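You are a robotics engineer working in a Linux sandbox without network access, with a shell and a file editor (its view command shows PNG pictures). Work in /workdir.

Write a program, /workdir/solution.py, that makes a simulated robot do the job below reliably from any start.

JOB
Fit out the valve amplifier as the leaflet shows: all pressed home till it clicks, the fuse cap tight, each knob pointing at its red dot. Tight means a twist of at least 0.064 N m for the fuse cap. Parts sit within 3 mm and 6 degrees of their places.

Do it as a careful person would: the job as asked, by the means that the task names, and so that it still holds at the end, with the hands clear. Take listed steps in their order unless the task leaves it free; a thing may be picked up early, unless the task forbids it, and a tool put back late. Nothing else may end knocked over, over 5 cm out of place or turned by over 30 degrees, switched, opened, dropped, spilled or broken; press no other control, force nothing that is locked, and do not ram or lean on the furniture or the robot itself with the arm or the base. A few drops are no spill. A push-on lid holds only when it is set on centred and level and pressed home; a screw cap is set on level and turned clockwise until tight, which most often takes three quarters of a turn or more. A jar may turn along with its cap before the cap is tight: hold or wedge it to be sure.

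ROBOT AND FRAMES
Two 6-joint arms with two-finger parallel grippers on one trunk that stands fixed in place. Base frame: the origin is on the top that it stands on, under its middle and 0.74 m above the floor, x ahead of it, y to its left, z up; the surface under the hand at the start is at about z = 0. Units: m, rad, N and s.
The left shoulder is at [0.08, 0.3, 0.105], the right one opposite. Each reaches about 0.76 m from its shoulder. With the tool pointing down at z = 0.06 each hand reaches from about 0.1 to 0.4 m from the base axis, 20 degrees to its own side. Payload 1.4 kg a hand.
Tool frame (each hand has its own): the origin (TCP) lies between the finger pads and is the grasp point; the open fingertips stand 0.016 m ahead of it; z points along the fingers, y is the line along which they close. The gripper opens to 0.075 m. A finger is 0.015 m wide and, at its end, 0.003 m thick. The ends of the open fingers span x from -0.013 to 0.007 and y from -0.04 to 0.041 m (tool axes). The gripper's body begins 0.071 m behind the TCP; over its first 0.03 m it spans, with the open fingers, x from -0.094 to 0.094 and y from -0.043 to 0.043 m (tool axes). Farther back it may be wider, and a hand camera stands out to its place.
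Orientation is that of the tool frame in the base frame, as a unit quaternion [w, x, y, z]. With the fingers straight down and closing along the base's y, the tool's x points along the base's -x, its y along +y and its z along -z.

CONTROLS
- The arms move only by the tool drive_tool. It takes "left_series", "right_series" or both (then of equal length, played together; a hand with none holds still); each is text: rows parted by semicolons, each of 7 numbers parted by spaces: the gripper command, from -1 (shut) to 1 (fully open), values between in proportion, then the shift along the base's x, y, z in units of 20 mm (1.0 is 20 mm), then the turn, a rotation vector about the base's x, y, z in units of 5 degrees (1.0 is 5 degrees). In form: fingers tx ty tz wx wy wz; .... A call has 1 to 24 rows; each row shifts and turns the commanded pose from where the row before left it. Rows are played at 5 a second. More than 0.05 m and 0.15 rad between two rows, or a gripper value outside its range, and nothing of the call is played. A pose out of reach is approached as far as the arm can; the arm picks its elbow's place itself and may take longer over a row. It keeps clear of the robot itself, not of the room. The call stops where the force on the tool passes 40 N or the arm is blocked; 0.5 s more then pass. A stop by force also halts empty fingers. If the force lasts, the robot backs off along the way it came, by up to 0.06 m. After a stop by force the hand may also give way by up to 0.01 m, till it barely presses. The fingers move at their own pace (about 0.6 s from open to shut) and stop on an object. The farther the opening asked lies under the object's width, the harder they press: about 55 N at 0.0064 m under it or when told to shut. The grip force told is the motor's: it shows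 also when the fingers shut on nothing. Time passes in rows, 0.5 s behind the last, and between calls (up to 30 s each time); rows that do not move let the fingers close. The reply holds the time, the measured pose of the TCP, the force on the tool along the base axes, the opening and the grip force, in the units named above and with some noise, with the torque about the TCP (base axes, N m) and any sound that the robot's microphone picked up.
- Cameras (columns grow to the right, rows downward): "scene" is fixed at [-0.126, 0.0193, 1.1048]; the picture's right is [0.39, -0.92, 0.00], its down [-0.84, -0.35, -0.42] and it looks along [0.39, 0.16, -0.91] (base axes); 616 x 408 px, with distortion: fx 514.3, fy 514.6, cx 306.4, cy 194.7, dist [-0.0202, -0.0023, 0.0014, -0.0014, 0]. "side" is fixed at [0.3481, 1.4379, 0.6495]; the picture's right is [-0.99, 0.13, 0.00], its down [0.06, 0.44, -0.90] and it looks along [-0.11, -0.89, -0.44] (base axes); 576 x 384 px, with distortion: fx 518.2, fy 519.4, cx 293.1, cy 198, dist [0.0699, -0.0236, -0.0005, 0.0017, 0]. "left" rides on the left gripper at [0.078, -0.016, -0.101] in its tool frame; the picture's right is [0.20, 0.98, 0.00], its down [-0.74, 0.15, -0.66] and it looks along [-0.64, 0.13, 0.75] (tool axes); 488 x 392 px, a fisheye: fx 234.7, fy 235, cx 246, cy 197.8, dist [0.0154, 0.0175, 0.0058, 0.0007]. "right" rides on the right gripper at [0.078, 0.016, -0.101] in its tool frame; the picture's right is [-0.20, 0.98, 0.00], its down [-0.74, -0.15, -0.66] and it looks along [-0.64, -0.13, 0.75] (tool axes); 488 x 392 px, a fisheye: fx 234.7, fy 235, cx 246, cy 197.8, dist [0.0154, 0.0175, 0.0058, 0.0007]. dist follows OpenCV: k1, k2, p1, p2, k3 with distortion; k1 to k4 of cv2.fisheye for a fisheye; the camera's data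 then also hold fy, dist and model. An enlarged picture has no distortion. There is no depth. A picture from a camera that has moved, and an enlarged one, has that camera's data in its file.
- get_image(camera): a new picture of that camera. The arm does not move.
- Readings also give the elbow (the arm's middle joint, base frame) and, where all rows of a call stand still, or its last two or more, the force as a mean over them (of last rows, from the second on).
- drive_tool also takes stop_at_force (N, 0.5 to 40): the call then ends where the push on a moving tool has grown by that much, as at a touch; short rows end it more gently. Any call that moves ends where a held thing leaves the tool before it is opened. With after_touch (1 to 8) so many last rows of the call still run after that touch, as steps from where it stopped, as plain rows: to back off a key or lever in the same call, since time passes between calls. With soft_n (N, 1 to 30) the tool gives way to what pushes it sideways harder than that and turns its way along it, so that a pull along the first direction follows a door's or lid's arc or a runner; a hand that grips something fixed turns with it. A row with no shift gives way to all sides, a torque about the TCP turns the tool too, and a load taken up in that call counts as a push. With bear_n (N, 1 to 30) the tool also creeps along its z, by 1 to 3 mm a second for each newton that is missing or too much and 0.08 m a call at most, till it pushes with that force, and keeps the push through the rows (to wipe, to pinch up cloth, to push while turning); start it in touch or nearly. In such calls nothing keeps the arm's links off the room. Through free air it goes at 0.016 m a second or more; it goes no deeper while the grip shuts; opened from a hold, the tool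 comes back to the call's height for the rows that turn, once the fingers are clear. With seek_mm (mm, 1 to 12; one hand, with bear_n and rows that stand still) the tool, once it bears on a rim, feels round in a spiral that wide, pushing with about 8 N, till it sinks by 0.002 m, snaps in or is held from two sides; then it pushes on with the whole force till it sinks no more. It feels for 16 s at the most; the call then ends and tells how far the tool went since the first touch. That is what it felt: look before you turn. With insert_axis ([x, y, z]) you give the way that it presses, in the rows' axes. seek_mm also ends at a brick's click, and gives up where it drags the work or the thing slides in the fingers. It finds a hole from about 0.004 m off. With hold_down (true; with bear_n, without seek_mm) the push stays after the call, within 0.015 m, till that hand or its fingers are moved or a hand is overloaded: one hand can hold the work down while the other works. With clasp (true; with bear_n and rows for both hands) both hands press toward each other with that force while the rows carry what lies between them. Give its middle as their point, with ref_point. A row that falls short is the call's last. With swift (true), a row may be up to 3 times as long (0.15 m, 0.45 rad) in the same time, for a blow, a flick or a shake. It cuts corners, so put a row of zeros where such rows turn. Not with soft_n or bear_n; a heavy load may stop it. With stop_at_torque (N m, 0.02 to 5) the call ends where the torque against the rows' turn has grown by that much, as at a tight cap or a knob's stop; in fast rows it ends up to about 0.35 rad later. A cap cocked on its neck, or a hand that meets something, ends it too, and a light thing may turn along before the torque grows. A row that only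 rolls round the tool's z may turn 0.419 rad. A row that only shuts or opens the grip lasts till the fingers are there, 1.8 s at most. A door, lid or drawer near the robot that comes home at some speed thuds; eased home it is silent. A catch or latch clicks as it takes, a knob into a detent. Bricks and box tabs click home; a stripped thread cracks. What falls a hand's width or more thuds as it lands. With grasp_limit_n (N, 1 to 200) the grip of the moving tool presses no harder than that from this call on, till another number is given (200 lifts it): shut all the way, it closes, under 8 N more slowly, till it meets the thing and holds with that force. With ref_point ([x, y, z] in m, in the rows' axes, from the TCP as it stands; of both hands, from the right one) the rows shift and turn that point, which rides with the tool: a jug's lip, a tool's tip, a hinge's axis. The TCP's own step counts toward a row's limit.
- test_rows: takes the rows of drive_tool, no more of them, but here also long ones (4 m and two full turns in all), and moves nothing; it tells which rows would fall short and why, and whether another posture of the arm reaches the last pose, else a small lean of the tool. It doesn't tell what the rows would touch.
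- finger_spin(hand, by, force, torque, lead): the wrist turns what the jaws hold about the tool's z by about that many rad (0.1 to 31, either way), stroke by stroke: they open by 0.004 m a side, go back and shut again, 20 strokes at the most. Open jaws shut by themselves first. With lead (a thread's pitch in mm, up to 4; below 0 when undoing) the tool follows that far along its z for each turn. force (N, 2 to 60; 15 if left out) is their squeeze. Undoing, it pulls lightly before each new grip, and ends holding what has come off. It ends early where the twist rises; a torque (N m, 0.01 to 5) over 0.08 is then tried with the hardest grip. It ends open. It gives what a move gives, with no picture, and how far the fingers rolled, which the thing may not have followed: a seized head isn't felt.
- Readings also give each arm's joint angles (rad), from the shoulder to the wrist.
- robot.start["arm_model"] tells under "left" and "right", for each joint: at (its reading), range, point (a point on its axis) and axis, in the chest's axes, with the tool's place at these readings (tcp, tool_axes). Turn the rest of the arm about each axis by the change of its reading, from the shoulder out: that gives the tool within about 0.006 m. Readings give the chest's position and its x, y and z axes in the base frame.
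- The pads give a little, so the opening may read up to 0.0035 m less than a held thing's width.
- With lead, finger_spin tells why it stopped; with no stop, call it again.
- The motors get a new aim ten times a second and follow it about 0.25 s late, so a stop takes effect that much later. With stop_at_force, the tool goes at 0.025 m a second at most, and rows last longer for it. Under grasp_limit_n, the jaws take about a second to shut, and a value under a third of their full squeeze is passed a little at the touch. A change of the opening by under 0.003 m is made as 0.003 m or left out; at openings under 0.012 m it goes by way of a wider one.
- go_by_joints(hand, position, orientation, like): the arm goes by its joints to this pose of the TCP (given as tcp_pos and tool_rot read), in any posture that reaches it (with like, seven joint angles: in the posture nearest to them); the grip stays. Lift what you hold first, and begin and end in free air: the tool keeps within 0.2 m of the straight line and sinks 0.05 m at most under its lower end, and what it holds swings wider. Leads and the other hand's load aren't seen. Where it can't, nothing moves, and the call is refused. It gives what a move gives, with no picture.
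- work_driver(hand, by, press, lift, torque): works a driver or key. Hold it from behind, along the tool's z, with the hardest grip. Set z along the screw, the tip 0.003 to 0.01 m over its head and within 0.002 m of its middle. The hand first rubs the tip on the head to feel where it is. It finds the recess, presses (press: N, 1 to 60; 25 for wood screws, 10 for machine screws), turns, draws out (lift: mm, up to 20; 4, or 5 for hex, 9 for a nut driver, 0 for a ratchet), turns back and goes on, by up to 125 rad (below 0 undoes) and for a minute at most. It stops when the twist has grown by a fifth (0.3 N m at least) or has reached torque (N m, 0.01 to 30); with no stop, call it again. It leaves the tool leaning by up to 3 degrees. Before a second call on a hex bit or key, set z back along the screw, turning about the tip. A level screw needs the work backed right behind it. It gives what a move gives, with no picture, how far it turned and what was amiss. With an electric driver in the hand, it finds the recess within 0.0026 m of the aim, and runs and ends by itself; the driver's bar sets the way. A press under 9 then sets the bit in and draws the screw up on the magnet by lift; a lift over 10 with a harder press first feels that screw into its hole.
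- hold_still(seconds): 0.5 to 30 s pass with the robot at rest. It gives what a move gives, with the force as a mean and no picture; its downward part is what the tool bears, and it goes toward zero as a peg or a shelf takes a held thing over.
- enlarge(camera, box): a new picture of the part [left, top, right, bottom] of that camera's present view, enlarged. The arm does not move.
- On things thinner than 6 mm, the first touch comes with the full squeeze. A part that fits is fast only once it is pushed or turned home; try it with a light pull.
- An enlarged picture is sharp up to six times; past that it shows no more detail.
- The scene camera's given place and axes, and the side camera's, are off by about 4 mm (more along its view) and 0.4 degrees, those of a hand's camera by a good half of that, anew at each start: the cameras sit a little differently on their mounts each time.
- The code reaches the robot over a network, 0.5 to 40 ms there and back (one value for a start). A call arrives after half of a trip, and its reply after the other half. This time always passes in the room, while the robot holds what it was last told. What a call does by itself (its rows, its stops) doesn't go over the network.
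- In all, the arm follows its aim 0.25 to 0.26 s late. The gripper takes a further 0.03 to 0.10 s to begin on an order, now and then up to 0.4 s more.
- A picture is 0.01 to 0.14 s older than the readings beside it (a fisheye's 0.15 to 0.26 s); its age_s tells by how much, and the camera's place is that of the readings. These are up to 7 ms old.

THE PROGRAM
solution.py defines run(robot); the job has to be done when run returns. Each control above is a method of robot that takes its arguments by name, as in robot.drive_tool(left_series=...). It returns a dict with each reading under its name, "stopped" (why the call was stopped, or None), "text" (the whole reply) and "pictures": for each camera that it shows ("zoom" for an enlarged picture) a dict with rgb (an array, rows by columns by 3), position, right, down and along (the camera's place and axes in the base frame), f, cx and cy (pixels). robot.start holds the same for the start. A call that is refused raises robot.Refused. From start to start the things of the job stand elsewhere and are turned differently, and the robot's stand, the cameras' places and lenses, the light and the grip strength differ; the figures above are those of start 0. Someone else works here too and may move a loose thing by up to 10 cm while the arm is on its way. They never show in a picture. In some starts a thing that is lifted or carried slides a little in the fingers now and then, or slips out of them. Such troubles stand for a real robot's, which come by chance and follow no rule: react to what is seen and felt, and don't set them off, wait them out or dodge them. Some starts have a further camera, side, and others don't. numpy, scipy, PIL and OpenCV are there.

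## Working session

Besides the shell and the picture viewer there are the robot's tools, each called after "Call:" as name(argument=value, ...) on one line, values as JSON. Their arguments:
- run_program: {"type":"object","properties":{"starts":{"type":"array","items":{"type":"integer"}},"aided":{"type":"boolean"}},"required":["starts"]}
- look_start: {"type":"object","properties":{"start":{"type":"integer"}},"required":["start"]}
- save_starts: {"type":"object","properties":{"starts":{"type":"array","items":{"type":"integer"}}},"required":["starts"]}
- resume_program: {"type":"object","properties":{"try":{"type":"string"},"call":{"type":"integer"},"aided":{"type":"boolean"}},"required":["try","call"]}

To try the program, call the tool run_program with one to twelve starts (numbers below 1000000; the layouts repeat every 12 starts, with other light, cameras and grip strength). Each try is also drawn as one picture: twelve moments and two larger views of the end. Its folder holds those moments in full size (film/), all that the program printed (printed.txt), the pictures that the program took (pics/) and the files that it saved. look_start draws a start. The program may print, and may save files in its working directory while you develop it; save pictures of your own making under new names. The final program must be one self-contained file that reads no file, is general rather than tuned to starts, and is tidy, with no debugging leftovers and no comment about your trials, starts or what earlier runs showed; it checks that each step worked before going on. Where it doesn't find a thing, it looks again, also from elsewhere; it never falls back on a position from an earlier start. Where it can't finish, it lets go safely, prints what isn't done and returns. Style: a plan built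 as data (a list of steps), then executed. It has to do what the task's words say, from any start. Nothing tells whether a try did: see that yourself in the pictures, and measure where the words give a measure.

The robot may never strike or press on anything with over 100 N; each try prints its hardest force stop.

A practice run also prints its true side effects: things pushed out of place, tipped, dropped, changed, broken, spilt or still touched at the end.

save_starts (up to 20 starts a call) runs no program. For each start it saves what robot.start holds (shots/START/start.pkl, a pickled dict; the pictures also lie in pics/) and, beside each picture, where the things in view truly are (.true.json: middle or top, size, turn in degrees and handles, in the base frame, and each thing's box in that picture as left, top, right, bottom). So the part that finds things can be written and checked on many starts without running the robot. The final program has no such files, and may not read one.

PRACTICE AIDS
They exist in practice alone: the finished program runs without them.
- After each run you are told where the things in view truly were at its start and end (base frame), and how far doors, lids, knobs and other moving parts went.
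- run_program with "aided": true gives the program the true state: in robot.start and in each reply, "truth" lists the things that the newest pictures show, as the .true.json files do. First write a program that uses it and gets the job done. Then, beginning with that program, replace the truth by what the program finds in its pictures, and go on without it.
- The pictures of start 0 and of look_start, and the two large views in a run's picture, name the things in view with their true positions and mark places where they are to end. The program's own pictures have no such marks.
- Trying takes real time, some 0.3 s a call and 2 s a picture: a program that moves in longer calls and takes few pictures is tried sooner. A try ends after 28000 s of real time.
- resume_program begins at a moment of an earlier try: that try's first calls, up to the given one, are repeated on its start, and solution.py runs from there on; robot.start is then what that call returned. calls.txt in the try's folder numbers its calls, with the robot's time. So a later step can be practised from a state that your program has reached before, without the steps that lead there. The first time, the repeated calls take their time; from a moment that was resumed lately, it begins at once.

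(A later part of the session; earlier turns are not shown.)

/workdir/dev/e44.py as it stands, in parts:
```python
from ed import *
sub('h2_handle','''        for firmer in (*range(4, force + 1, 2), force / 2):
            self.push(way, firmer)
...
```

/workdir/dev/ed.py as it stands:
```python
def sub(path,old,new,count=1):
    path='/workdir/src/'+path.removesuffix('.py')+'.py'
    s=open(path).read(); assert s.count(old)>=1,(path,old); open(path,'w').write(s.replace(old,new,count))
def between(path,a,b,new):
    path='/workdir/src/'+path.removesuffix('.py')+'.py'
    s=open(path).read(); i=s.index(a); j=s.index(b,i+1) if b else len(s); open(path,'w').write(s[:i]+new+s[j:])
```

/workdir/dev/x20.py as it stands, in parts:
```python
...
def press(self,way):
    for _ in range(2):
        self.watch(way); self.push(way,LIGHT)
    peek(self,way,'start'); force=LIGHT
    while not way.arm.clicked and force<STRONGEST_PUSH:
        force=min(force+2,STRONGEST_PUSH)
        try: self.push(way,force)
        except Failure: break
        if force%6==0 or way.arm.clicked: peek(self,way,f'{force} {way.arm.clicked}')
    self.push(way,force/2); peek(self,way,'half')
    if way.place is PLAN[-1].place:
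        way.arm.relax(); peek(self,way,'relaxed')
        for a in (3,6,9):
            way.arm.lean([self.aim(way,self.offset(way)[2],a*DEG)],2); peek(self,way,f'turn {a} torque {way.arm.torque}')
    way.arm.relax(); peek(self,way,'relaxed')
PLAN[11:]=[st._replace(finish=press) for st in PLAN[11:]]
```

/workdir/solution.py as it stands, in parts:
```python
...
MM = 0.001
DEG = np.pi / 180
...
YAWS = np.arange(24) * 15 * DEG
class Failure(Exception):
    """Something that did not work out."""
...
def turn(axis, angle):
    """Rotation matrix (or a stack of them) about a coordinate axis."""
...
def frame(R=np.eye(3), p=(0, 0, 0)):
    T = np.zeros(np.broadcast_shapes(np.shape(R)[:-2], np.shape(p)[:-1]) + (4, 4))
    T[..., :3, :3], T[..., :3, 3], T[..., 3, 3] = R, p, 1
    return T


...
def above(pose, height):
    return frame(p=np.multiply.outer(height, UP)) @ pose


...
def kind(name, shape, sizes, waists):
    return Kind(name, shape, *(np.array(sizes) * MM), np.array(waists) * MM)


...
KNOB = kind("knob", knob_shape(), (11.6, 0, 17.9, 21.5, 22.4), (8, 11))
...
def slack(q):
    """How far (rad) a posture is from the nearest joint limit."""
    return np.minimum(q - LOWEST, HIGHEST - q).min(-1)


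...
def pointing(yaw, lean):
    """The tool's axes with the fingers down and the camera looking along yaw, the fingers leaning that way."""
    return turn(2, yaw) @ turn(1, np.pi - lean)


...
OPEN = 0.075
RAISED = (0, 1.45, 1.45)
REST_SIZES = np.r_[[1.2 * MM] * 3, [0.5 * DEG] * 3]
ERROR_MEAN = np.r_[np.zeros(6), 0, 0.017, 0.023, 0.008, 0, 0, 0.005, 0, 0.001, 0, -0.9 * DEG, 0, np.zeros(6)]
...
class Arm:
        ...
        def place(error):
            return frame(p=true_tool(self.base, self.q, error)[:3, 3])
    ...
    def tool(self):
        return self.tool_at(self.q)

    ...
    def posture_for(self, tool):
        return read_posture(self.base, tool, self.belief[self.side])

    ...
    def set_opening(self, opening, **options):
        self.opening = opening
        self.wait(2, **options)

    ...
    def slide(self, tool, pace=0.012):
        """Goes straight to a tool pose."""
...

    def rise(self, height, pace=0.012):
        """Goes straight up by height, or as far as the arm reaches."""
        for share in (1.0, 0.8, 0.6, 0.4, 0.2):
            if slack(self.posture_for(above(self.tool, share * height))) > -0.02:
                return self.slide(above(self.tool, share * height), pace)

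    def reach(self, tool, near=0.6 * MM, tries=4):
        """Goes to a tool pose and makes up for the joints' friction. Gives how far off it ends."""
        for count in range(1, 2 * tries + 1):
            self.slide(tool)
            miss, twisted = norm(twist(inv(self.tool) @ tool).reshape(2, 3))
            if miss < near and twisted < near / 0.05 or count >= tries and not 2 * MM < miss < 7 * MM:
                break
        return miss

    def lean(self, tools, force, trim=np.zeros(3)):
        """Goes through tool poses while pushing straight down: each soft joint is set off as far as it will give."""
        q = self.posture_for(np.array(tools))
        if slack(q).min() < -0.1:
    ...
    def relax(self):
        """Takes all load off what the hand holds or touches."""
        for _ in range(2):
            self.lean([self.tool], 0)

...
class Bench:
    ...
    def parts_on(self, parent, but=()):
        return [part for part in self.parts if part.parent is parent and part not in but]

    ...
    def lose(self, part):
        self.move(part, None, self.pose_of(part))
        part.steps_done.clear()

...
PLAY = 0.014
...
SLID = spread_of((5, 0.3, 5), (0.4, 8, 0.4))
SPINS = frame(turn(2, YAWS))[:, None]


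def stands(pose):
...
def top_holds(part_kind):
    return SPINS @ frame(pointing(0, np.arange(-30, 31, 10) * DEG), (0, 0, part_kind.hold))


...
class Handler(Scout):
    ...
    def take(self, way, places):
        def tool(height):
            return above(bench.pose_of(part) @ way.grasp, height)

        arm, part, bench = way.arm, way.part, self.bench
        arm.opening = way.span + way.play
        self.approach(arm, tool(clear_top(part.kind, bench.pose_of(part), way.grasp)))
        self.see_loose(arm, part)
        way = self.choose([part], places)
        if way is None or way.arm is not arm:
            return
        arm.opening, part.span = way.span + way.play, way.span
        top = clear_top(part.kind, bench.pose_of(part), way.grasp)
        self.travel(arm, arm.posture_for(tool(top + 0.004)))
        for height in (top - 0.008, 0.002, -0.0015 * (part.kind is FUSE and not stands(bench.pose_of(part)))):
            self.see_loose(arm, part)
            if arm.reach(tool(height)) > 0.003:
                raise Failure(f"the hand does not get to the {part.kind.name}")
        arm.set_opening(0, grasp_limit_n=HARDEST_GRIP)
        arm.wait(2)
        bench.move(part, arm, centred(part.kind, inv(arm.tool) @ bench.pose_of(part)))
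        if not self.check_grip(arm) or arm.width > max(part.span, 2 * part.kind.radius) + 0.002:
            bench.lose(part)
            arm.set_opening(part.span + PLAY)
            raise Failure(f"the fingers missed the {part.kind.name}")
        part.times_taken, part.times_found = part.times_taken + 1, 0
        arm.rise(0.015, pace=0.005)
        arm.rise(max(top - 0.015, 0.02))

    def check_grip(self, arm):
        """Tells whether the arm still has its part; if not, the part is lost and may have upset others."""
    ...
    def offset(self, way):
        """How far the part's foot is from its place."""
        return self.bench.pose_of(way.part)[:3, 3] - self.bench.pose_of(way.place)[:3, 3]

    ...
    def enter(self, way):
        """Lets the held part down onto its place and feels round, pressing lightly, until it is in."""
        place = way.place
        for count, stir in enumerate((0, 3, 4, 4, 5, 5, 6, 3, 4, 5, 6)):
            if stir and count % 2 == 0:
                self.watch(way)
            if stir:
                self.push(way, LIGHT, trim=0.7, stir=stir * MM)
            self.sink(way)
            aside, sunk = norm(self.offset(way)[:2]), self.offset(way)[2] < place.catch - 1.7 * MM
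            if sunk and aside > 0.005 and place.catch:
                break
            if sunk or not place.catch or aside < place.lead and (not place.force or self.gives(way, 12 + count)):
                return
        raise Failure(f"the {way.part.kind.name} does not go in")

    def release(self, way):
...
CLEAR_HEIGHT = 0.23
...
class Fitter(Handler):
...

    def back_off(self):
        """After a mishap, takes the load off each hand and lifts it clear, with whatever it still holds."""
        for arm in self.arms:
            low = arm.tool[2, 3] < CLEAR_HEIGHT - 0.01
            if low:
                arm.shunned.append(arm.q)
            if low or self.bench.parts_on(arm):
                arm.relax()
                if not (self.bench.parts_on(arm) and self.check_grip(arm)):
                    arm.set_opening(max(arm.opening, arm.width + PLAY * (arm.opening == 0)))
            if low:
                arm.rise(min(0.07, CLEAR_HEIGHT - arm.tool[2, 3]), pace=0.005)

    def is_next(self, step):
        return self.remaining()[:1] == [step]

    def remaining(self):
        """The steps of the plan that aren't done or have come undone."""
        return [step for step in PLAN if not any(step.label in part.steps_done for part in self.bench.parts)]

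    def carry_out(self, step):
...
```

```bash
cd /workdir; cp dev/fallback_032.py solution.py; for d in runs/035_*; do echo == $d; grep -E "^PULL|^PEEK|inspect\(|Traceback|Error|^[a-z][a-z ]+: " $d/printed.txt | cut -c1-170; done
```

```text
== runs/035_start200
   inspect([right fuse cost 0.9 lean 1 play 14 on chassis]) ->  TRUE [-0.8  0.7] z -0 tilt 0 yaw 75
PULL z 2.4 6 rose 8.2 [0.2, -0.3, -0.3]
PULL after z 2.6
PULL z 0.5 6 rose 8.4 [0.6, -1.2, 0.0]
PULL after z 2.9
fuse cap: the fuse cap does not go in
PULL z -0.5 6 rose 10.8 [-0.1, -0.4, -0.6]
PULL after z 2.2
PULL z -0.2 6 rose 10.1 [0.3, -1.0, -0.1]
PULL after z 2.2
PULL z -0.4 6 rose 9.3 [-0.8, -0.5, -0.3]
PULL after z 2.1
PULL z -0.6 6 rose 9.7 [-1.0, -0.2, -0.6]
PULL after z 2.0
PULL z 0.0 6 rose 0.8 [-0.3, -1.6, -5.8]
PULL after z -0.1
   inspect([right fuse cap cost 1.8 lean 9 play 14 on chassis]) ->  TRUE [0.2 0.4] z -1 tilt 0 yaw 118
PEEK start hand 61.5 knob -0.6 slid [-0. -0. -0.] [ 0.   0.  -0.1]  TRUE [0.3 0.1] z 0 tilt 1 yaw 0
PEEK 6.0 False hand 61.8 knob -0.4 slid [-0. -0.  0.] [ 0.   0.  -0.2]  TRUE [0.3 0.1] z 0 tilt 1 yaw 0
PEEK 12.0 False hand 61.9 knob -0.3 slid [-0.   0.   0.1] [ 0.   0.  -0.2]  TRUE [0.3 0.1] z 0 tilt 2 yaw 0
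PEEK 16.0 True hand 61.9 knob -0.7 slid [-0.  0.  0.] [ 0.1  0.1 -0.5]  TRUE [0.3 0.1] z -1 tilt 1 yaw 0
PEEK half hand 62.0 knob -0.8 slid [-0.1  0.   0. ] [ 0.   0.1 -0.8]  TRUE [0.3 0.1] z -1 tilt 1 yaw 0
PEEK relaxed hand 62.4 knob -0.8 slid [-0.1 -0.  -0. ] [-0.2  0.6 -1.1]  TRUE [0.3 0.1] z -1 tilt 2 yaw -1
   inspect([right knob cost 1.6 lean 0 play 14 on chassis]) ->  TRUE [0.3 0.1] z -1 tilt 0 yaw 0
PEEK start hand -62.5 knob 0.3 slid [-0. -0. -0.] [ 0. -0.  0.]  TRUE [-0.2 -0.1] z 0 tilt 1 yaw 0
PEEK 6.0 False hand -62.6 knob 0.2 slid [-0. -0. -0.] [ 0. -0.  0.]  TRUE [-0.2 -0.1] z 0 tilt 1 yaw 0
PEEK 12.0 False hand -62.8 knob 0.2 slid [-0. -0. -0.] [ 0.  -0.   0.1]  TRUE [-0.2 -0.1] z 0 tilt 1 yaw 0
PEEK 18.0 False hand -62.7 knob 0.3 slid [-0. -0.  0.] [ 0.  -0.   0.2]  TRUE [0.1 0.8] z 0 tilt 1 yaw 1
PEEK 20.0 True hand -62.9 knob 0.7 slid [-0.1 -0.  -0. ] [-0.   0.   0.8]  TRUE [-0.2 -0.1] z -1 tilt 1 yaw 1
PEEK half hand -63.8 knob 0.9 slid [-0.1 -0.1 -0. ] [-0.1  0.   1.8]  TRUE [-0.2 -0.1] z -1 tilt 0 yaw 1
PEEK relaxed hand -65.0 knob 0.3 slid [-0.1 -0.1 -0. ] [-0.5  0.2  2.5]  TRUE [-0.2 -0.1] z -1 tilt 0 yaw 1
   inspect([right knob cost 1.3 lean 10 play 14 on chassis]) ->  TRUE [-0.2 -0.1] z -1 tilt 0 yaw 1
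PEEK start hand -61.0 knob 0.5 slid [ 0. -0.  0.] [-0. -0.  0.]  TRUE [0.6 0.4] z 0 tilt 1 yaw 1
PEEK 6.0 False hand -61.1 knob 0.5 slid [0. 0. 0.] [-0.  -0.   0.1]  TRUE [0.6 0.4] z 0 tilt 1 yaw 1
PEEK 12.0 False hand -61.3 knob 0.2 slid [ 0. -0.  0.] [-0.  -0.   0.1]  TRUE [0.6 0.4] z 0 tilt 1 yaw 1
PEEK 16.0 True hand -61.4 knob 0.3 slid [-0. -0. -0.] [ 0.1 -0.1  0.3]  TRUE [-0.4  0.6] z -1 tilt 1 yaw 1
PEEK half hand -61.6 knob 0.5 slid [-0. -0. -0.] [ 0.1 -0.2  0.7]  TRUE [-0.4  0.6] z -1 tilt 0 yaw 1
PEEK relaxed hand -62.5 knob 0.6 slid [-0.  -0.  -0.1] [ 0.  -0.1  1.7]  TRUE [-0.4  0.6] z -1 tilt 0 yaw 1
PEEK turn 3 torque -0.52 hand -62.0 knob 0.7 slid [-0. -0. -0.] [-0.  -0.1  1.2]  TRUE [-0.4  0.6] z -1 tilt 0 yaw 1
PEEK turn 6 torque -0.85 hand -61.2 knob 1.2 slid [ 0.  -0.   0.1] [-0.1  0.1  1. ]  TRUE [-0.4  0.6] z -1 tilt 0 yaw 1
PEEK turn 9 torque -1.12 hand -60.3 knob 1.6 slid [ 0. -0.  0.] [-0.1  0.1  0.4]  TRUE [-0.4  0.6] z -1 tilt 0 yaw 2
PEEK relaxed hand -61.5 knob 0.3 slid [-0. -0.  0.] [-0.2  0.3  0.4]  TRUE [-0.4  0.6] z -1 tilt 0 yaw 1
   inspect([right knob cost 1.5 lean 0 play 14 on chassis]) ->  TRUE [-0.4  0.6] z -1 tilt 0 yaw 1
== runs/035_start202
   inspect([left fuse cost 1.6 lean 2 play 14 on chassis]) ->  TRUE [0.4 0.7] z -0 tilt 0 yaw -76
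PULL z 0.2 6 rose 9.3 [-0.3, 0.4, -0.1]
PULL after z 2.4
PULL z 0.1 6 rose 8.8 [-0.2, -0.5, -0.1]
PULL after z 2.2
PULL z 0.8 6 rose 0.6 [-0.7, 0.4, -6.1]
PULL after z 0.7
   inspect([left fuse cap cost 1.0 lean 1 play 14 on chassis]) ->  TRUE [0.4 0.7] z -1 tilt 0 yaw -115
PEEK start hand 61.1 knob -0.2 slid [-0.  0.  0.] [-0.  -0.  -0.2]  TRUE [-0.6  0.3] z 0 tilt 0 yaw -1
PEEK 6.0 False hand 61.1 knob -0.2 slid [-0.  0.  0.] [-0.1 -0.  -0.2]  TRUE [-0.6  0.3] z 0 tilt 0 yaw -1
PEEK 12.0 False hand 61.1 knob -0.3 slid [-0.  0.  0.] [-0.  -0.  -0.4]  TRUE [-0.6  0.3] z 0 tilt 0 yaw -1
PEEK 16.0 True hand 61.2 knob -0.5 slid [-0.1  0.1  0. ] [-0.1 -0.1 -0.7]  TRUE [0.4 0.3] z -1 tilt 0 yaw -1
PEEK half hand 61.8 knob -0.9 slid [-0.1  0.1 -0. ] [-0.1 -0.3 -1.6]  TRUE [0.4 0.3] z -1 tilt 0 yaw -1
PEEK relaxed hand 62.5 knob -0.7 slid [-0.1  0.1 -0.1] [-0.2 -0.5 -2.2]  TRUE [0.4 0.3] z -1 tilt 0 yaw -1
   inspect([left knob cost 1.6 lean 0 play 14 on chassis]) ->  TRUE [0.4 0.3] z -1 tilt 0 yaw -1
PEEK start hand 64.5 knob -0.2 slid [-0.  0.  0.] [-0. -0. -0.]  TRUE [-0.4  0.1] z 0 tilt 0 yaw -1
PEEK 6.0 False hand 64.7 knob -0.0 slid [ 0. -0.  0.] [-0.  -0.1 -0.2]  TRUE [-0.4  0.1] z 0 tilt 1 yaw -1
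PEEK 12.0 False hand 64.8 knob -0.0 slid [ 0. -0. -0.] [-0.  -0.  -0.2]  TRUE [-0.4  0.1] z 0 tilt 1 yaw -1
PEEK 18.0 True hand 64.9 knob -0.3 slid [ 0.  -0.   0.1] [-0.  -0.1 -0.5]  TRUE [-0.4  0.1] z -1 tilt 0 yaw -1
PEEK half hand 65.1 knob -0.3 slid [-0.  -0.   0.1] [-0.1 -0.1 -0.8]  TRUE [-0.4  0.1] z -1 tilt 0 yaw -1
PEEK relaxed hand 65.5 knob -0.1 slid [-0.  -0.   0.1] [-0.2 -0.2 -1. ]  TRUE [-0.4  0.1] z -1 tilt 0 yaw -1
   inspect([left knob cost 1.6 lean 1 play 14 on chassis]) ->  TRUE [-0.4  0.1] z -1 tilt 0 yaw -1
right knob: the knob is not where it was
PEEK start hand 117.5 knob 0.3 slid [-0. -0.  0.] [-0.  -0.  -0.1]  TRUE [-0.2 -0.1] z 5 tilt 1 yaw 0
PEEK 6.0 False hand 117.6 knob 0.8 slid [-0.1 -0.1  0.1] [-0.  -0.   0.3]  TRUE [-0.2 -0.1] z 0 tilt 1 yaw 1
PEEK 12.0 False hand 117.5 knob 0.6 slid [-0.1 -0.1  0.1] [-0.  -0.   0.3]  TRUE [-0.2 -0.1] z 0 tilt 0 yaw 0
PEEK 16.0 True hand 117.2 knob 0.9 slid [-0.1 -0.1  0. ] [-0.1  0.1  0.9]  TRUE [-0.2 -0.1] z -1 tilt 0 yaw 1
PEEK half hand 116.7 knob 1.2 slid [-0.  -0.1  0.1] [-0.3  0.2  1.6]  TRUE [-0.2 -0.1] z -1 tilt 0 yaw 1
PEEK relaxed hand 116.3 knob 1.1 slid [-0.  -0.1  0.1] [-0.5  0.2  2. ]  TRUE [-0.2 -0.1] z -1 tilt 0 yaw 1
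PEEK turn 3 torque -0.56 hand 117.1 knob 1.3 slid [-0.1 -0.1  0.1] [-0.4  0.4  1.3]  TRUE [-0.2 -0.1] z -1 tilt 0 yaw 1
PEEK turn 6 torque -0.73 hand 119.0 knob 1.6 slid [-0.1 -0.1  0.1] [-0.5  0.5 -0.3]  TRUE [-0.2 -0.1] z -1 tilt 0 yaw 1
PEEK turn 9 torque -0.69 hand 121.7 knob 1.7 slid [-0.5 -0.2  0.2] [-0.6  0.7 -2.8]  TRUE [-0.2 -0.1] z -1 tilt 0 yaw 1
PEEK relaxed hand 120.6 knob 1.4 slid [-0.5 -0.3  0.2] [-0.7  0.5 -2. ]  TRUE [-0.2 -0.1] z -1 tilt 0 yaw 1
   inspect([left knob cost 2.2 lean 20 play 14 on chassis]) ->  TRUE [-0.2 -0.1] z -1 tilt 0 yaw 0
== runs/035_start207
   inspect([right fuse cost 3.6 lean 28 play 14 on chassis]) ->  TRUE [0.5 0.9] z -0 tilt 0 yaw -164
PULL z 2.4 6 rose 30.5 [1.4, 2.3, 0.6]
PULL after z -0.1
   inspect([right fuse cap cost 3.7 lean 30 play 14 on chassis]) ->  TRUE [0.5 0.9] z 0 tilt 0 yaw -60
left knob: the knob is not where it was
PEEK start hand 135.4 knob 0.2 slid [-0. -0.  0.] [0. 0. 0.]  TRUE [ 1.  -0.9] z 0 tilt 0 yaw 1
PEEK 6.0 False hand 135.3 knob 0.2 slid [-0. -0.  0.] [-0.   0.   0.1]  TRUE [ 1.  -0.9] z 0 tilt 0 yaw 1
PEEK 12.0 False hand 135.4 knob 0.2 slid [-0. -0.  0.] [-0.   0.1  0. ]  TRUE [ 1.  -0.9] z 0 tilt 0 yaw 1
PEEK 18.0 True hand 135.6 knob 0.5 slid [-0. -0.  0.] [-0.2  0.2  0.1]  TRUE [0.8 0. ] z -1 tilt 0 yaw 1
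PEEK half hand 135.5 knob 0.4 slid [-0.1 -0.   0.1] [-0.2  0.3  0. ]  TRUE [0.8 0. ] z -1 tilt 0 yaw 1
PEEK relaxed hand 135.6 knob 0.7 slid [-0.1 -0.1  0.1] [-0.2  0.3  0.2]  TRUE [0.8 0. ] z -1 tilt 0 yaw 1
   inspect([right knob cost 4.5 lean 30 play 14 on chassis]) ->  TRUE [0.8 0. ] z -1 tilt 0 yaw 1
PEEK start hand 134.7 knob -0.1 slid [-0. -0.  0.] [-0.   0.   0.1]  TRUE [0.3 0.6] z 0 tilt 0 yaw 0
PEEK 6.0 False hand 134.9 knob 0.0 slid [ 0.  0. -0.] [-0.  0.  0.]  TRUE [0.3 0.6] z 0 tilt 0 yaw 0
PEEK 12.0 False hand 135.0 knob 0.1 slid [0. 0. 0.] [-0.   0.1 -0. ]  TRUE [ 1.4 -0.2] z 0 tilt 0 yaw 0
PEEK 18.0 False hand 134.8 knob -0.1 slid [-0.  0.  0.] [-0.   0.1 -0. ]  TRUE [ 1.4 -0.2] z 0 tilt 0 yaw 0
PEEK 20.0 True hand 135.0 knob -0.0 slid [-0.1 -0.   0.1] [ 0.1  0.1 -0.1]  TRUE [ 0.4 -0.4] z -1 tilt 0 yaw 0
PEEK half hand 134.9 knob -0.1 slid [-0.1  0.1  0.1] [ 0.1  0.3 -0.1]  TRUE [ 0.4 -0.4] z -1 tilt 0 yaw 0
PEEK relaxed hand 134.8 knob -0.3 slid [-0.1  0.1  0.1] [ 0.2  0.3 -0.2]  TRUE [ 0.4 -0.4] z -1 tilt 0 yaw 0
   inspect([right knob cost 2.5 lean 30 play 14 on chassis]) ->  TRUE [ 0.4 -0.4] z -1 tilt 0 yaw 0
right knob: the right arm was stopped: stopped in row 9 (right hand): the held thing left the tool; the commanded pose is now the measured one
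right knob: the right arm was stopped: stopped in row 6 (right hand): the held thing left the tool; the commanded pose is now the measured one
PEEK start hand -44.0 knob -0.1 slid [0.1 0.1 0.1] [ 0.  -0.  -0.1]  TRUE [0.9 0.4] z 0 tilt 0 yaw 1
PEEK 6.0 False hand -44.0 knob 0.1 slid [-0.1 -0.2 -0.1] [-0.1  0.   0.2]  TRUE [0.9 0.4] z 0 tilt 0 yaw 1
PEEK 12.0 False hand -44.0 knob 0.2 slid [-0.2 -0.3 -0.2] [-0.2  0.   0.3]  TRUE [0.9 0.4] z 0 tilt 0 yaw 1
PEEK 18.0 False hand -43.9 knob 0.4 slid [-0.2 -0.4 -0.2] [-0.2  0.   0.4]  TRUE [0.9 0.4] z 0 tilt 0 yaw 1
PEEK 20.0 True hand -44.0 knob -0.1 slid [0.1 0.2 0.1] [ 0.1 -0.1 -0. ]  TRUE [0.9 0.4] z -1 tilt 0 yaw 1
PEEK half hand -44.0 knob -0.1 slid [0. 0. 0.] [ 0.1 -0.1 -0.1]  TRUE [0.9 0.4] z -1 tilt 0 yaw 1
PEEK relaxed hand -44.1 knob 0.2 slid [-0.2 -0.4 -0.1] [-0.7  0.5  0.4]  TRUE [0.9 0.4] z -1 tilt 0 yaw 1
PEEK turn 3 torque -0.3 hand -43.1 knob 0.6 slid [-0.4 -0.6 -0.3] [-0.7  0.4 -0.3]  TRUE [0.9 0.4] z -1 tilt 0 yaw 1
PEEK turn 6 torque -0.28 hand -40.2 knob 1.2 slid [-0.4 -0.6 -0.4] [-0.6  0.2 -2.6]  TRUE [0.9 0.4] z -1 tilt 0 yaw 2
PEEK turn 9 torque -0.19 hand -36.6 knob 0.9 slid [ 0.1 -0.2 -0.3] [-0.3  0.2 -6.4]  TRUE [0.9 0.4] z -1 tilt 0 yaw 1
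PEEK relaxed hand -36.5 knob 0.6 slid [-0.1 -0.3 -0.3] [-1.   0.7 -6.9]  TRUE [0.9 0.4] z -1 tilt 0 yaw 1
   inspect([left knob cost 1.8 lean 20 play 14 on chassis]) ->  TRUE [0.9 0.4] z -1 tilt 0 yaw 1
== runs/035_start211
   inspect([right fuse cost 3.6 lean 28 play 14 on chassis]) ->  TRUE [-0.8 -0.3] z -0 tilt 0 yaw -120
PULL z 2.3 6 rose 29.7 [0.3, 0.1, -1.0]
PULL after z 0.3
   inspect([right fuse cap cost 3.8 lean 30 play 14 on chassis]) ->  TRUE [ 0.2 -0.1] z 0 tilt 0 yaw -111
PEEK start hand 63.3 knob -0.8 slid [ 0. -0. -0.] [-0.1 -0.1 -0.2]  TRUE [0.1 0.4] z 0 tilt 0 yaw -1
PEEK 6.0 False hand 63.5 knob -0.8 slid [ 0. -0. -0.] [-0.1 -0.1 -0.4]  TRUE [0.1 0.4] z 0 tilt 0 yaw -1
PEEK 12.0 False hand 63.5 knob -0.8 slid [ 0. -0.  0.] [-0.  -0.  -0.4]  TRUE [0.1 0.4] z 0 tilt 0 yaw -1
PEEK 18.0 False hand 63.5 knob -0.8 slid [ 0.  -0.   0.1] [-0.  -0.  -0.4]  TRUE [0.1 0.4] z 0 tilt 0 yaw -2
PEEK 20.0 True hand 63.8 knob -1.0 slid [-0.   0.   0.1] [-0.1 -0.1 -1. ]  TRUE [0.1 0.4] z -1 tilt 0 yaw -2
PEEK half hand 64.5 knob -1.5 slid [-0.1  0.1  0.2] [ 0.1 -0.1 -2. ]  TRUE [0.1 0.4] z -1 tilt 0 yaw -2
PEEK relaxed hand 65.1 knob -1.1 slid [-0.1  0.1  0.2] [-0.1 -0.1 -2.3]  TRUE [0.1 0.4] z -1 tilt 0 yaw -2
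   inspect([right knob cost 1.2 lean 10 play 14 on chassis]) ->  TRUE [0.1 0.4] z -1 tilt 0 yaw -2
PEEK start hand 117.2 knob -0.3 slid [ 0.  0. -0.] [ 0.  0. -0.]  TRUE [ 0.2 -0.1] z 0 tilt 1 yaw 0
PEEK 6.0 False hand 117.5 knob -0.0 slid [ 0. -0. -0.] [0.  0.  0.1]  TRUE [ 0.2 -0.1] z 0 tilt 1 yaw 1
PEEK 12.0 False hand 117.4 knob -0.1 slid [ 0. -0.  0.] [-0.   0.   0.1]  TRUE [ 0.2 -0.1] z 0 tilt 1 yaw 0
PEEK 18.0 False hand 117.6 knob 0.3 slid [-0. -0.  0.] [0.  0.  0.2]  TRUE [ 0.2 -0.1] z 0 tilt 1 yaw 1
PEEK 20.0 True hand 117.6 knob 0.5 slid [-0.  -0.   0.1] [-0.1 -0.1  0.5]  TRUE [ 0.2 -0.1] z -1 tilt 1 yaw 1
PEEK half hand 117.4 knob 1.0 slid [-0.  -0.1  0.1] [-0.2 -0.3  1.1]  TRUE [ 0.2 -0.1] z -1 tilt 0 yaw 1
PEEK relaxed hand 117.3 knob 1.1 slid [ 0.1 -0.1  0.2] [ 0.  -1.2  1.3]  TRUE [ 0.2 -0.1] z -1 tilt 0 yaw 1
   inspect([right knob cost 1.6 lean 30 play 14 on chassis]) ->  TRUE [ 0.2 -0.1] z -1 tilt 0 yaw 1
PEEK start hand -16.5 knob -0.0 slid [ 0.  -0.  -0.1] [0.  0.  0.1]  TRUE [ 0.3 -0.5] z 0 tilt 1 yaw 0
PEEK 6.0 False hand -16.4 knob 0.2 slid [0. 0. 0.] [0.  0.  0.2]  TRUE [ 0.3 -0.5] z 0 tilt 1 yaw 0
PEEK 12.0 False hand -16.3 knob 0.4 slid [0.  0.1 0.1] [0.1 0.  0.4]  TRUE [ 0.3 -0.5] z 0 tilt 1 yaw 0
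PEEK 18.0 False hand -16.3 knob 0.5 slid [0.  0.1 0. ] [ 0.2 -0.   0.5]  TRUE [ 0.3 -0.5] z 0 tilt 1 yaw 0
PEEK 20.0 True hand -16.8 knob 0.7 slid [0.  0.3 0.4] [ 0.6 -0.1  1.1]  TRUE [ 0.3 -0.5] z -1 tilt 0 yaw 0
PEEK half hand -17.4 knob 0.8 slid [0.1 0.3 0.3] [ 0.9 -0.2  1.9]  TRUE [ 0.3 -0.5] z -1 tilt 0 yaw 0
PEEK relaxed hand -18.9 knob 0.8 slid [0.1 0.7 0.2] [ 2.9 -0.7  3.3]  TRUE [ 0.3 -0.5] z -1 tilt 0 yaw 0
PEEK turn 3 torque -0.55 hand -18.1 knob 1.3 slid [0.1 0.5 0.3] [ 1.6 -0.6  3. ]  TRUE [ 0.3 -0.5] z -1 tilt 0 yaw 1
PEEK turn 6 torque -0.82 hand -16.2 knob 1.4 slid [0.  0.2 0.2] [ 1.2 -0.3  1.3]  TRUE [ 0.3 -0.5] z -1 tilt 0 yaw 1
PEEK turn 9 torque -0.67 hand -12.4 knob 1.5 slid [0.1 0.5 0.2] [ 1.3 -0.4 -2.5]  TRUE [ 0.3 -0.5] z -1 tilt 0 yaw 1
PEEK relaxed hand -13.1 knob 1.1 slid [0.2 0.5 0.1] [ 1.9 -0.6 -2.2]  TRUE [ 0.3 -0.5] z -1 tilt 0 yaw 0
   inspect([left knob cost 2.9 lean 10 play 14 on chassis]) ->  TRUE [ 0.3 -0.5] z -1 tilt 0 yaw 0
```

```bash
cd /workdir; cmp solution.py dev/fallback_032.py && diff -r src /tmp/src_bak7 && echo "unchanged so far"; cd dev; (python f6.py 0 1 2 3 4 5 > /tmp/f6_old_a.txt 2>&1 &  python f6.py 6 7 8 9 10 11 > /tmp/f6_old_b.txt 2>&1; wait); python - <<'E'
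from ed import *
between('f_arm',"    def rise(self, height","    def reach(self",'''    def rise(self, height, pace=0.012):
        """Goes straight up by height, or as far as the arm reaches. Gives how far that is."""
        for far in height * np.array([1.0, 0.8, 0.6, 0.4, 0.2]):
            if slack(self.posture_for(above(self.tool, far))) > -0.02:
                self.slide(above(self.tool, far), pace)
                return far
        return 0.0

    def comes_away(self):
        """Lifts the hand a little and tells whether it follows. If it is held fast, the pull is taken off again."""
        level = self.tool[2, 3]
        asked = self.rise(FIRST_LIFT, pace=0.005)
        free = asked < FIRST_LIFT / 2 or self.tool[2, 3] > level + 0.004
        if not free:
            self.slide(above(self.tool, -asked), pace=0.005)
        return free

''')
sub('f_arm',"RAISED = (0, 1.45, 1.45)\n","FIRST_LIFT = 0.025\nRAISED = (0, 1.45, 1.45)\n")
sub('h2_handle',"""        arm.rise(0.015, pace=0.005)
        arm.rise(max(top - 0.015, 0.02))
""","""        if not arm.comes_away():
            raise Failure(f"the {part.kind.name} is stuck fast")
        arm.rise(max(top - FIRST_LIFT, 0.01))
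""")
sub('h2_handle',"""    return SPINS @ frame(pointing(0, np.arange(-30, 31, 10) * DEG), (0, 0, part_kind.hold))
""",'''    """Holds from above. A knob is held by its flats, as it would roll between the fingers on its corners."""
    spins = KNOB_FLATS if part_kind is KNOB else SPINS
    return spins @ frame(pointing(0, np.arange(-30, 31, 10) * DEG), (0, 0, part_kind.hold))
''')
sub('h2_handle',"SPINS = frame(turn(2, YAWS))[:, None]\n","SPINS = frame(turn(2, YAWS))[:, None]\nKNOB_FLATS = frame(turn(2, np.arange(16) * 22.5 * DEG))[:, None]\n")
sub('h2_handle',"""        place = way.place
        for count, stir""","""        place, inside = way.place, max(way.place.catch - 1.7 * MM, 0.6 * way.place.catch)
        for count, stir""")
sub('h2_handle',"self.offset(way)[2] < place.catch - 1.7 * MM","self.offset(way)[2] < inside")
sub('h2_handle',"""        raise Failure(f"the {way.part.kind.name} does not go in")
""","""        way.arm.relax()
        if way.arm.comes_away():
            raise Failure(f"the {way.part.kind.name} does not go in")
""")
between('i_work',"    def back_off(self):","    def is_next(self",'''    def back_off(self):
        """After a mishap, takes the load off each hand and lifts it clear, with whatever it holds unless that is stuck."""
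        for arm in self.arms:
            room, held = min(0.07, CLEAR_HEIGHT - arm.tool[2, 3]), self.bench.parts_on(arm)
            low = room > 0.01
            if low:
                arm.shunned.append(arm.q)
            if low or held:
                arm.relax()
            if held and self.check_grip(arm) and low:
                if arm.comes_away():
                    room -= FIRST_LIFT
                else:
                    self.bench.lose(held[0])
            if (low or held) and not self.bench.parts_on(arm):
                arm.set_opening(max(arm.opening, arm.width + PLAY * (arm.opening == 0)))
            if room > 0.01:
                arm.rise(room, pace=0.005)

''')
sub('i_work','"""After a mishap, takes the load off each hand and lifts it clear, with whatever it holds unless that is stuck."""','"""After a mishap, takes the load off each hand and lifts it clear, with what it holds unless that is stuck."""')
E
(python f6.py 0 1 2 3 4 5 > /tmp/f6_new_a.txt 2>&1 &  python f6.py 6 7 8 9 10 11 > /tmp/f6_new_b.txt 2>&1; wait); for v in old new; do echo $v; cat /tmp/f6_${v}_[ab].txt | sed -E 's/^([0-9]+) .*pilo [^|]*\|/\1 /' | cut -c1-200; done
```

```text
unchanged so far
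old
0 knob l4.0 L0|knob l4.0 L0|knob l5.2 L30 8
1 knob r3.4 L0|knob r3.8 L0|knob r4.7 L20 11
2 knob l4.5 L10|knob r4.9 L10 g22|VIA r10.5 L30 g23|knob r3.8 L0 23
3 knob r3.9 L20|knob r6.6 L10 g20|VIA r12.1 L30 g18|knob l4.4 L20 20
4 knob l4.5 L10|knob l4.0 L0|knob l4.8 L0 9
5 knob l5.7 L10 g22|knob l4.1 L0|knob l4.9 L0 9
6 knob l7.0 L10|knob l3.9 L0|knob l5.6 L10 13
7 knob r3.6 L10|knob r4.4 L30|knob r5.4 L30 9
8 knob r4.6 L10|knob r3.8 L0|knob r4.5 L0 9
9 knob r4.1 L0|knob r4.0 L10|knob r4.5 L0 7
10 knob l3.1 L0|knob l3.5 L0|knob l3.6 L0 8
11 knob r3.8 L0|knob r3.9 L0|knob r4.5 L20 12
new
0 knob l4.0 L0|knob l3.8 L0|knob l5.2 L30 8
1 knob r3.6 L0|knob r3.8 L0|knob r4.8 L10 11
2 knob l4.5 L10|knob r4.7 L20 g25|VIA r10.7 L30 g22|knob r3.8 L0 19
3 knob r3.9 L20|knob r8.3 L10 g15|VIA r12.6 L30 g18|knob r4.9 L30 30
4 knob l4.5 L10|knob l3.8 L0|knob l5.3 L30 7
5 knob l6.6 L10|knob l3.8 L0|knob l5.2 L0 7
6 knob l7.3 L10|knob l3.8 L0|knob l6.1 L30 39
7 knob r3.9 L10|knob r4.5 L20|knob r6.3 L30 9
8 knob r4.4 L10|knob r4.4 L0|knob r4.5 L0 8
9 knob r4.1 L0|knob r4.1 L0|knob r4.4 L0 6
10 knob l3.1 L0|knob l3.6 L0|knob l3.7 L0 6
11 knob r3.9 L0|knob r3.9 L0|knob l4.6 L20 11
```

```bash
cd /workdir; ls; ls src dev | head -100; diff <(cat src/[a-y]*.py) dev/fallback_032.py
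```

```text
__pycache__
dev
mk.sh
pics
runs
shots
solution.py
src
start0
dev:
an1.py
an2.py
ba.py
base0.py
c1.py
c2.py
c3.py
cal_c.py
cal_f.py
cal_models.py
cal_p2.py
cal_parts.py
cap1.py
ch.py
dl.py
drop.py
e1.py
e2.py
e3.py
e40.py
e41.py
e42.py
e43.py
e44.py
e_tmp.py
ed.py
ex.py
ex2.py
f1.py
f2.py
f3.py
f4.py
f5.py
f6.py
f7.py
fallback_027.py
fallback_032.py
fing0.py
hooks.py
k1.py
kin0.py
kn0.py
kn1.py
kn2.py
lib.py
m1.py
m2.py
m3.py
m4.py
m5.py
mont.py
off.py
ortho.py
p0.py
p1.py
pl.py
pl2.py
pl3.py
pv.py
r200.py
rf.py
s1.py
s2.py
s3.py
s4.py
s5.py
s6.py
s7.py
s8.py
s9.py
sideview.py
slidstat.py
truth.py
v.py
vw.py
wt0.py
x1.py
x10.py
x11.py
x2.py
x20.py
x3.py
x4.py
x5.py
x6.py
x7.py
x8.py
x9.py

src:
a_geometry.py
b_shape.py
c_vision.py
d_models.py
e_kinematics.py
f_arm.py
g_bench.py
h1_find.py
h2_handle.py
854d853
< FIRST_LIFT = 0.025
976,990c975,978
<         """Goes straight up by height, or as far as the arm reaches. Gives how far that is."""
<         for far in height * np.array([1.0, 0.8, 0.6, 0.4, 0.2]):
<             if slack(self.posture_for(above(self.tool, far))) > -0.02:
<                 self.slide(above(self.tool, far), pace)
<                 return far
<         return 0.0
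< 
<     def comes_away(self):
<         """Lifts the hand a little and tells whether it follows. If it is held fast, the pull is taken off again."""
<         level = self.tool[2, 3]
<         asked = self.rise(FIRST_LIFT, pace=0.005)
<         free = asked < FIRST_LIFT / 2 or self.tool[2, 3] > level + 0.004
<         if not free:
<             self.slide(above(self.tool, -asked), pace=0.005)
<         return free
---
>         """Goes straight up by height, or as far as the arm reaches."""
>         for share in (1.0, 0.8, 0.6, 0.4, 0.2):
>             if slack(self.posture_for(above(self.tool, share * height))) > -0.02:
>                 return self.slide(above(self.tool, share * height), pace)
1586d1573
< KNOB_FLATS = frame(turn(2, np.arange(16) * 22.5 * DEG))[:, None]
1594,1596c1581
<     """Holds from above. A knob is held by its flats, as it would roll between the fingers on its corners."""
<     spins = KNOB_FLATS if part_kind is KNOB else SPINS
<     return spins @ frame(pointing(0, np.arange(-30, 31, 10) * DEG), (0, 0, part_kind.hold))
---
>     return SPINS @ frame(pointing(0, np.arange(-30, 31, 10) * DEG), (0, 0, part_kind.hold))
1767,1769c1752,1753
<         if not arm.comes_away():
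<             raise Failure(f"the {part.kind.name} is stuck fast")
<         arm.rise(max(top - FIRST_LIFT, 0.01))
---
>         arm.rise(0.015, pace=0.005)
>         arm.rise(max(top - 0.015, 0.02))
1861c1845
<         place, inside = way.place, max(way.place.catch - 1.7 * MM, 0.6 * way.place.catch)
---
>         place = way.place
1868c1852
<             aside, sunk = norm(self.offset(way)[:2]), self.offset(way)[2] < inside
---
>             aside, sunk = norm(self.offset(way)[:2]), self.offset(way)[2] < place.catch - 1.7 * MM
1873,1875c1857
<         way.arm.relax()
<         if way.arm.comes_away():
<             raise Failure(f"the {way.part.kind.name} does not go in")
---
>         raise Failure(f"the {way.part.kind.name} does not go in")
2179c2161
<         """After a mishap, takes the load off each hand and lifts it clear, with what it holds unless that is stuck."""
---
>         """After a mishap, takes the load off each hand and lifts it clear, with whatever it still holds."""
2181,2182c2163
<             room, held = min(0.07, CLEAR_HEIGHT - arm.tool[2, 3]), self.bench.parts_on(arm)
<             low = room > 0.01
---
>             low = arm.tool[2, 3] < CLEAR_HEIGHT - 0.01
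2185c2166
<             if low or held:
---
>             if low or self.bench.parts_on(arm):
2187,2195c2168,2171
<             if held and self.check_grip(arm) and low:
<                 if arm.comes_away():
<                     room -= FIRST_LIFT
<                 else:
<                     self.bench.lose(held[0])
<             if (low or held) and not self.bench.parts_on(arm):
<                 arm.set_opening(max(arm.opening, arm.width + PLAY * (arm.opening == 0)))
<             if room > 0.01:
<                 arm.rise(room, pace=0.005)
---
>                 if not (self.bench.parts_on(arm) and self.check_grip(arm)):
>                     arm.set_opening(max(arm.opening, arm.width + PLAY * (arm.opening == 0)))
>             if low:
>                 arm.rise(min(0.07, CLEAR_HEIGHT - arm.tool[2, 3]), pace=0.005)
```

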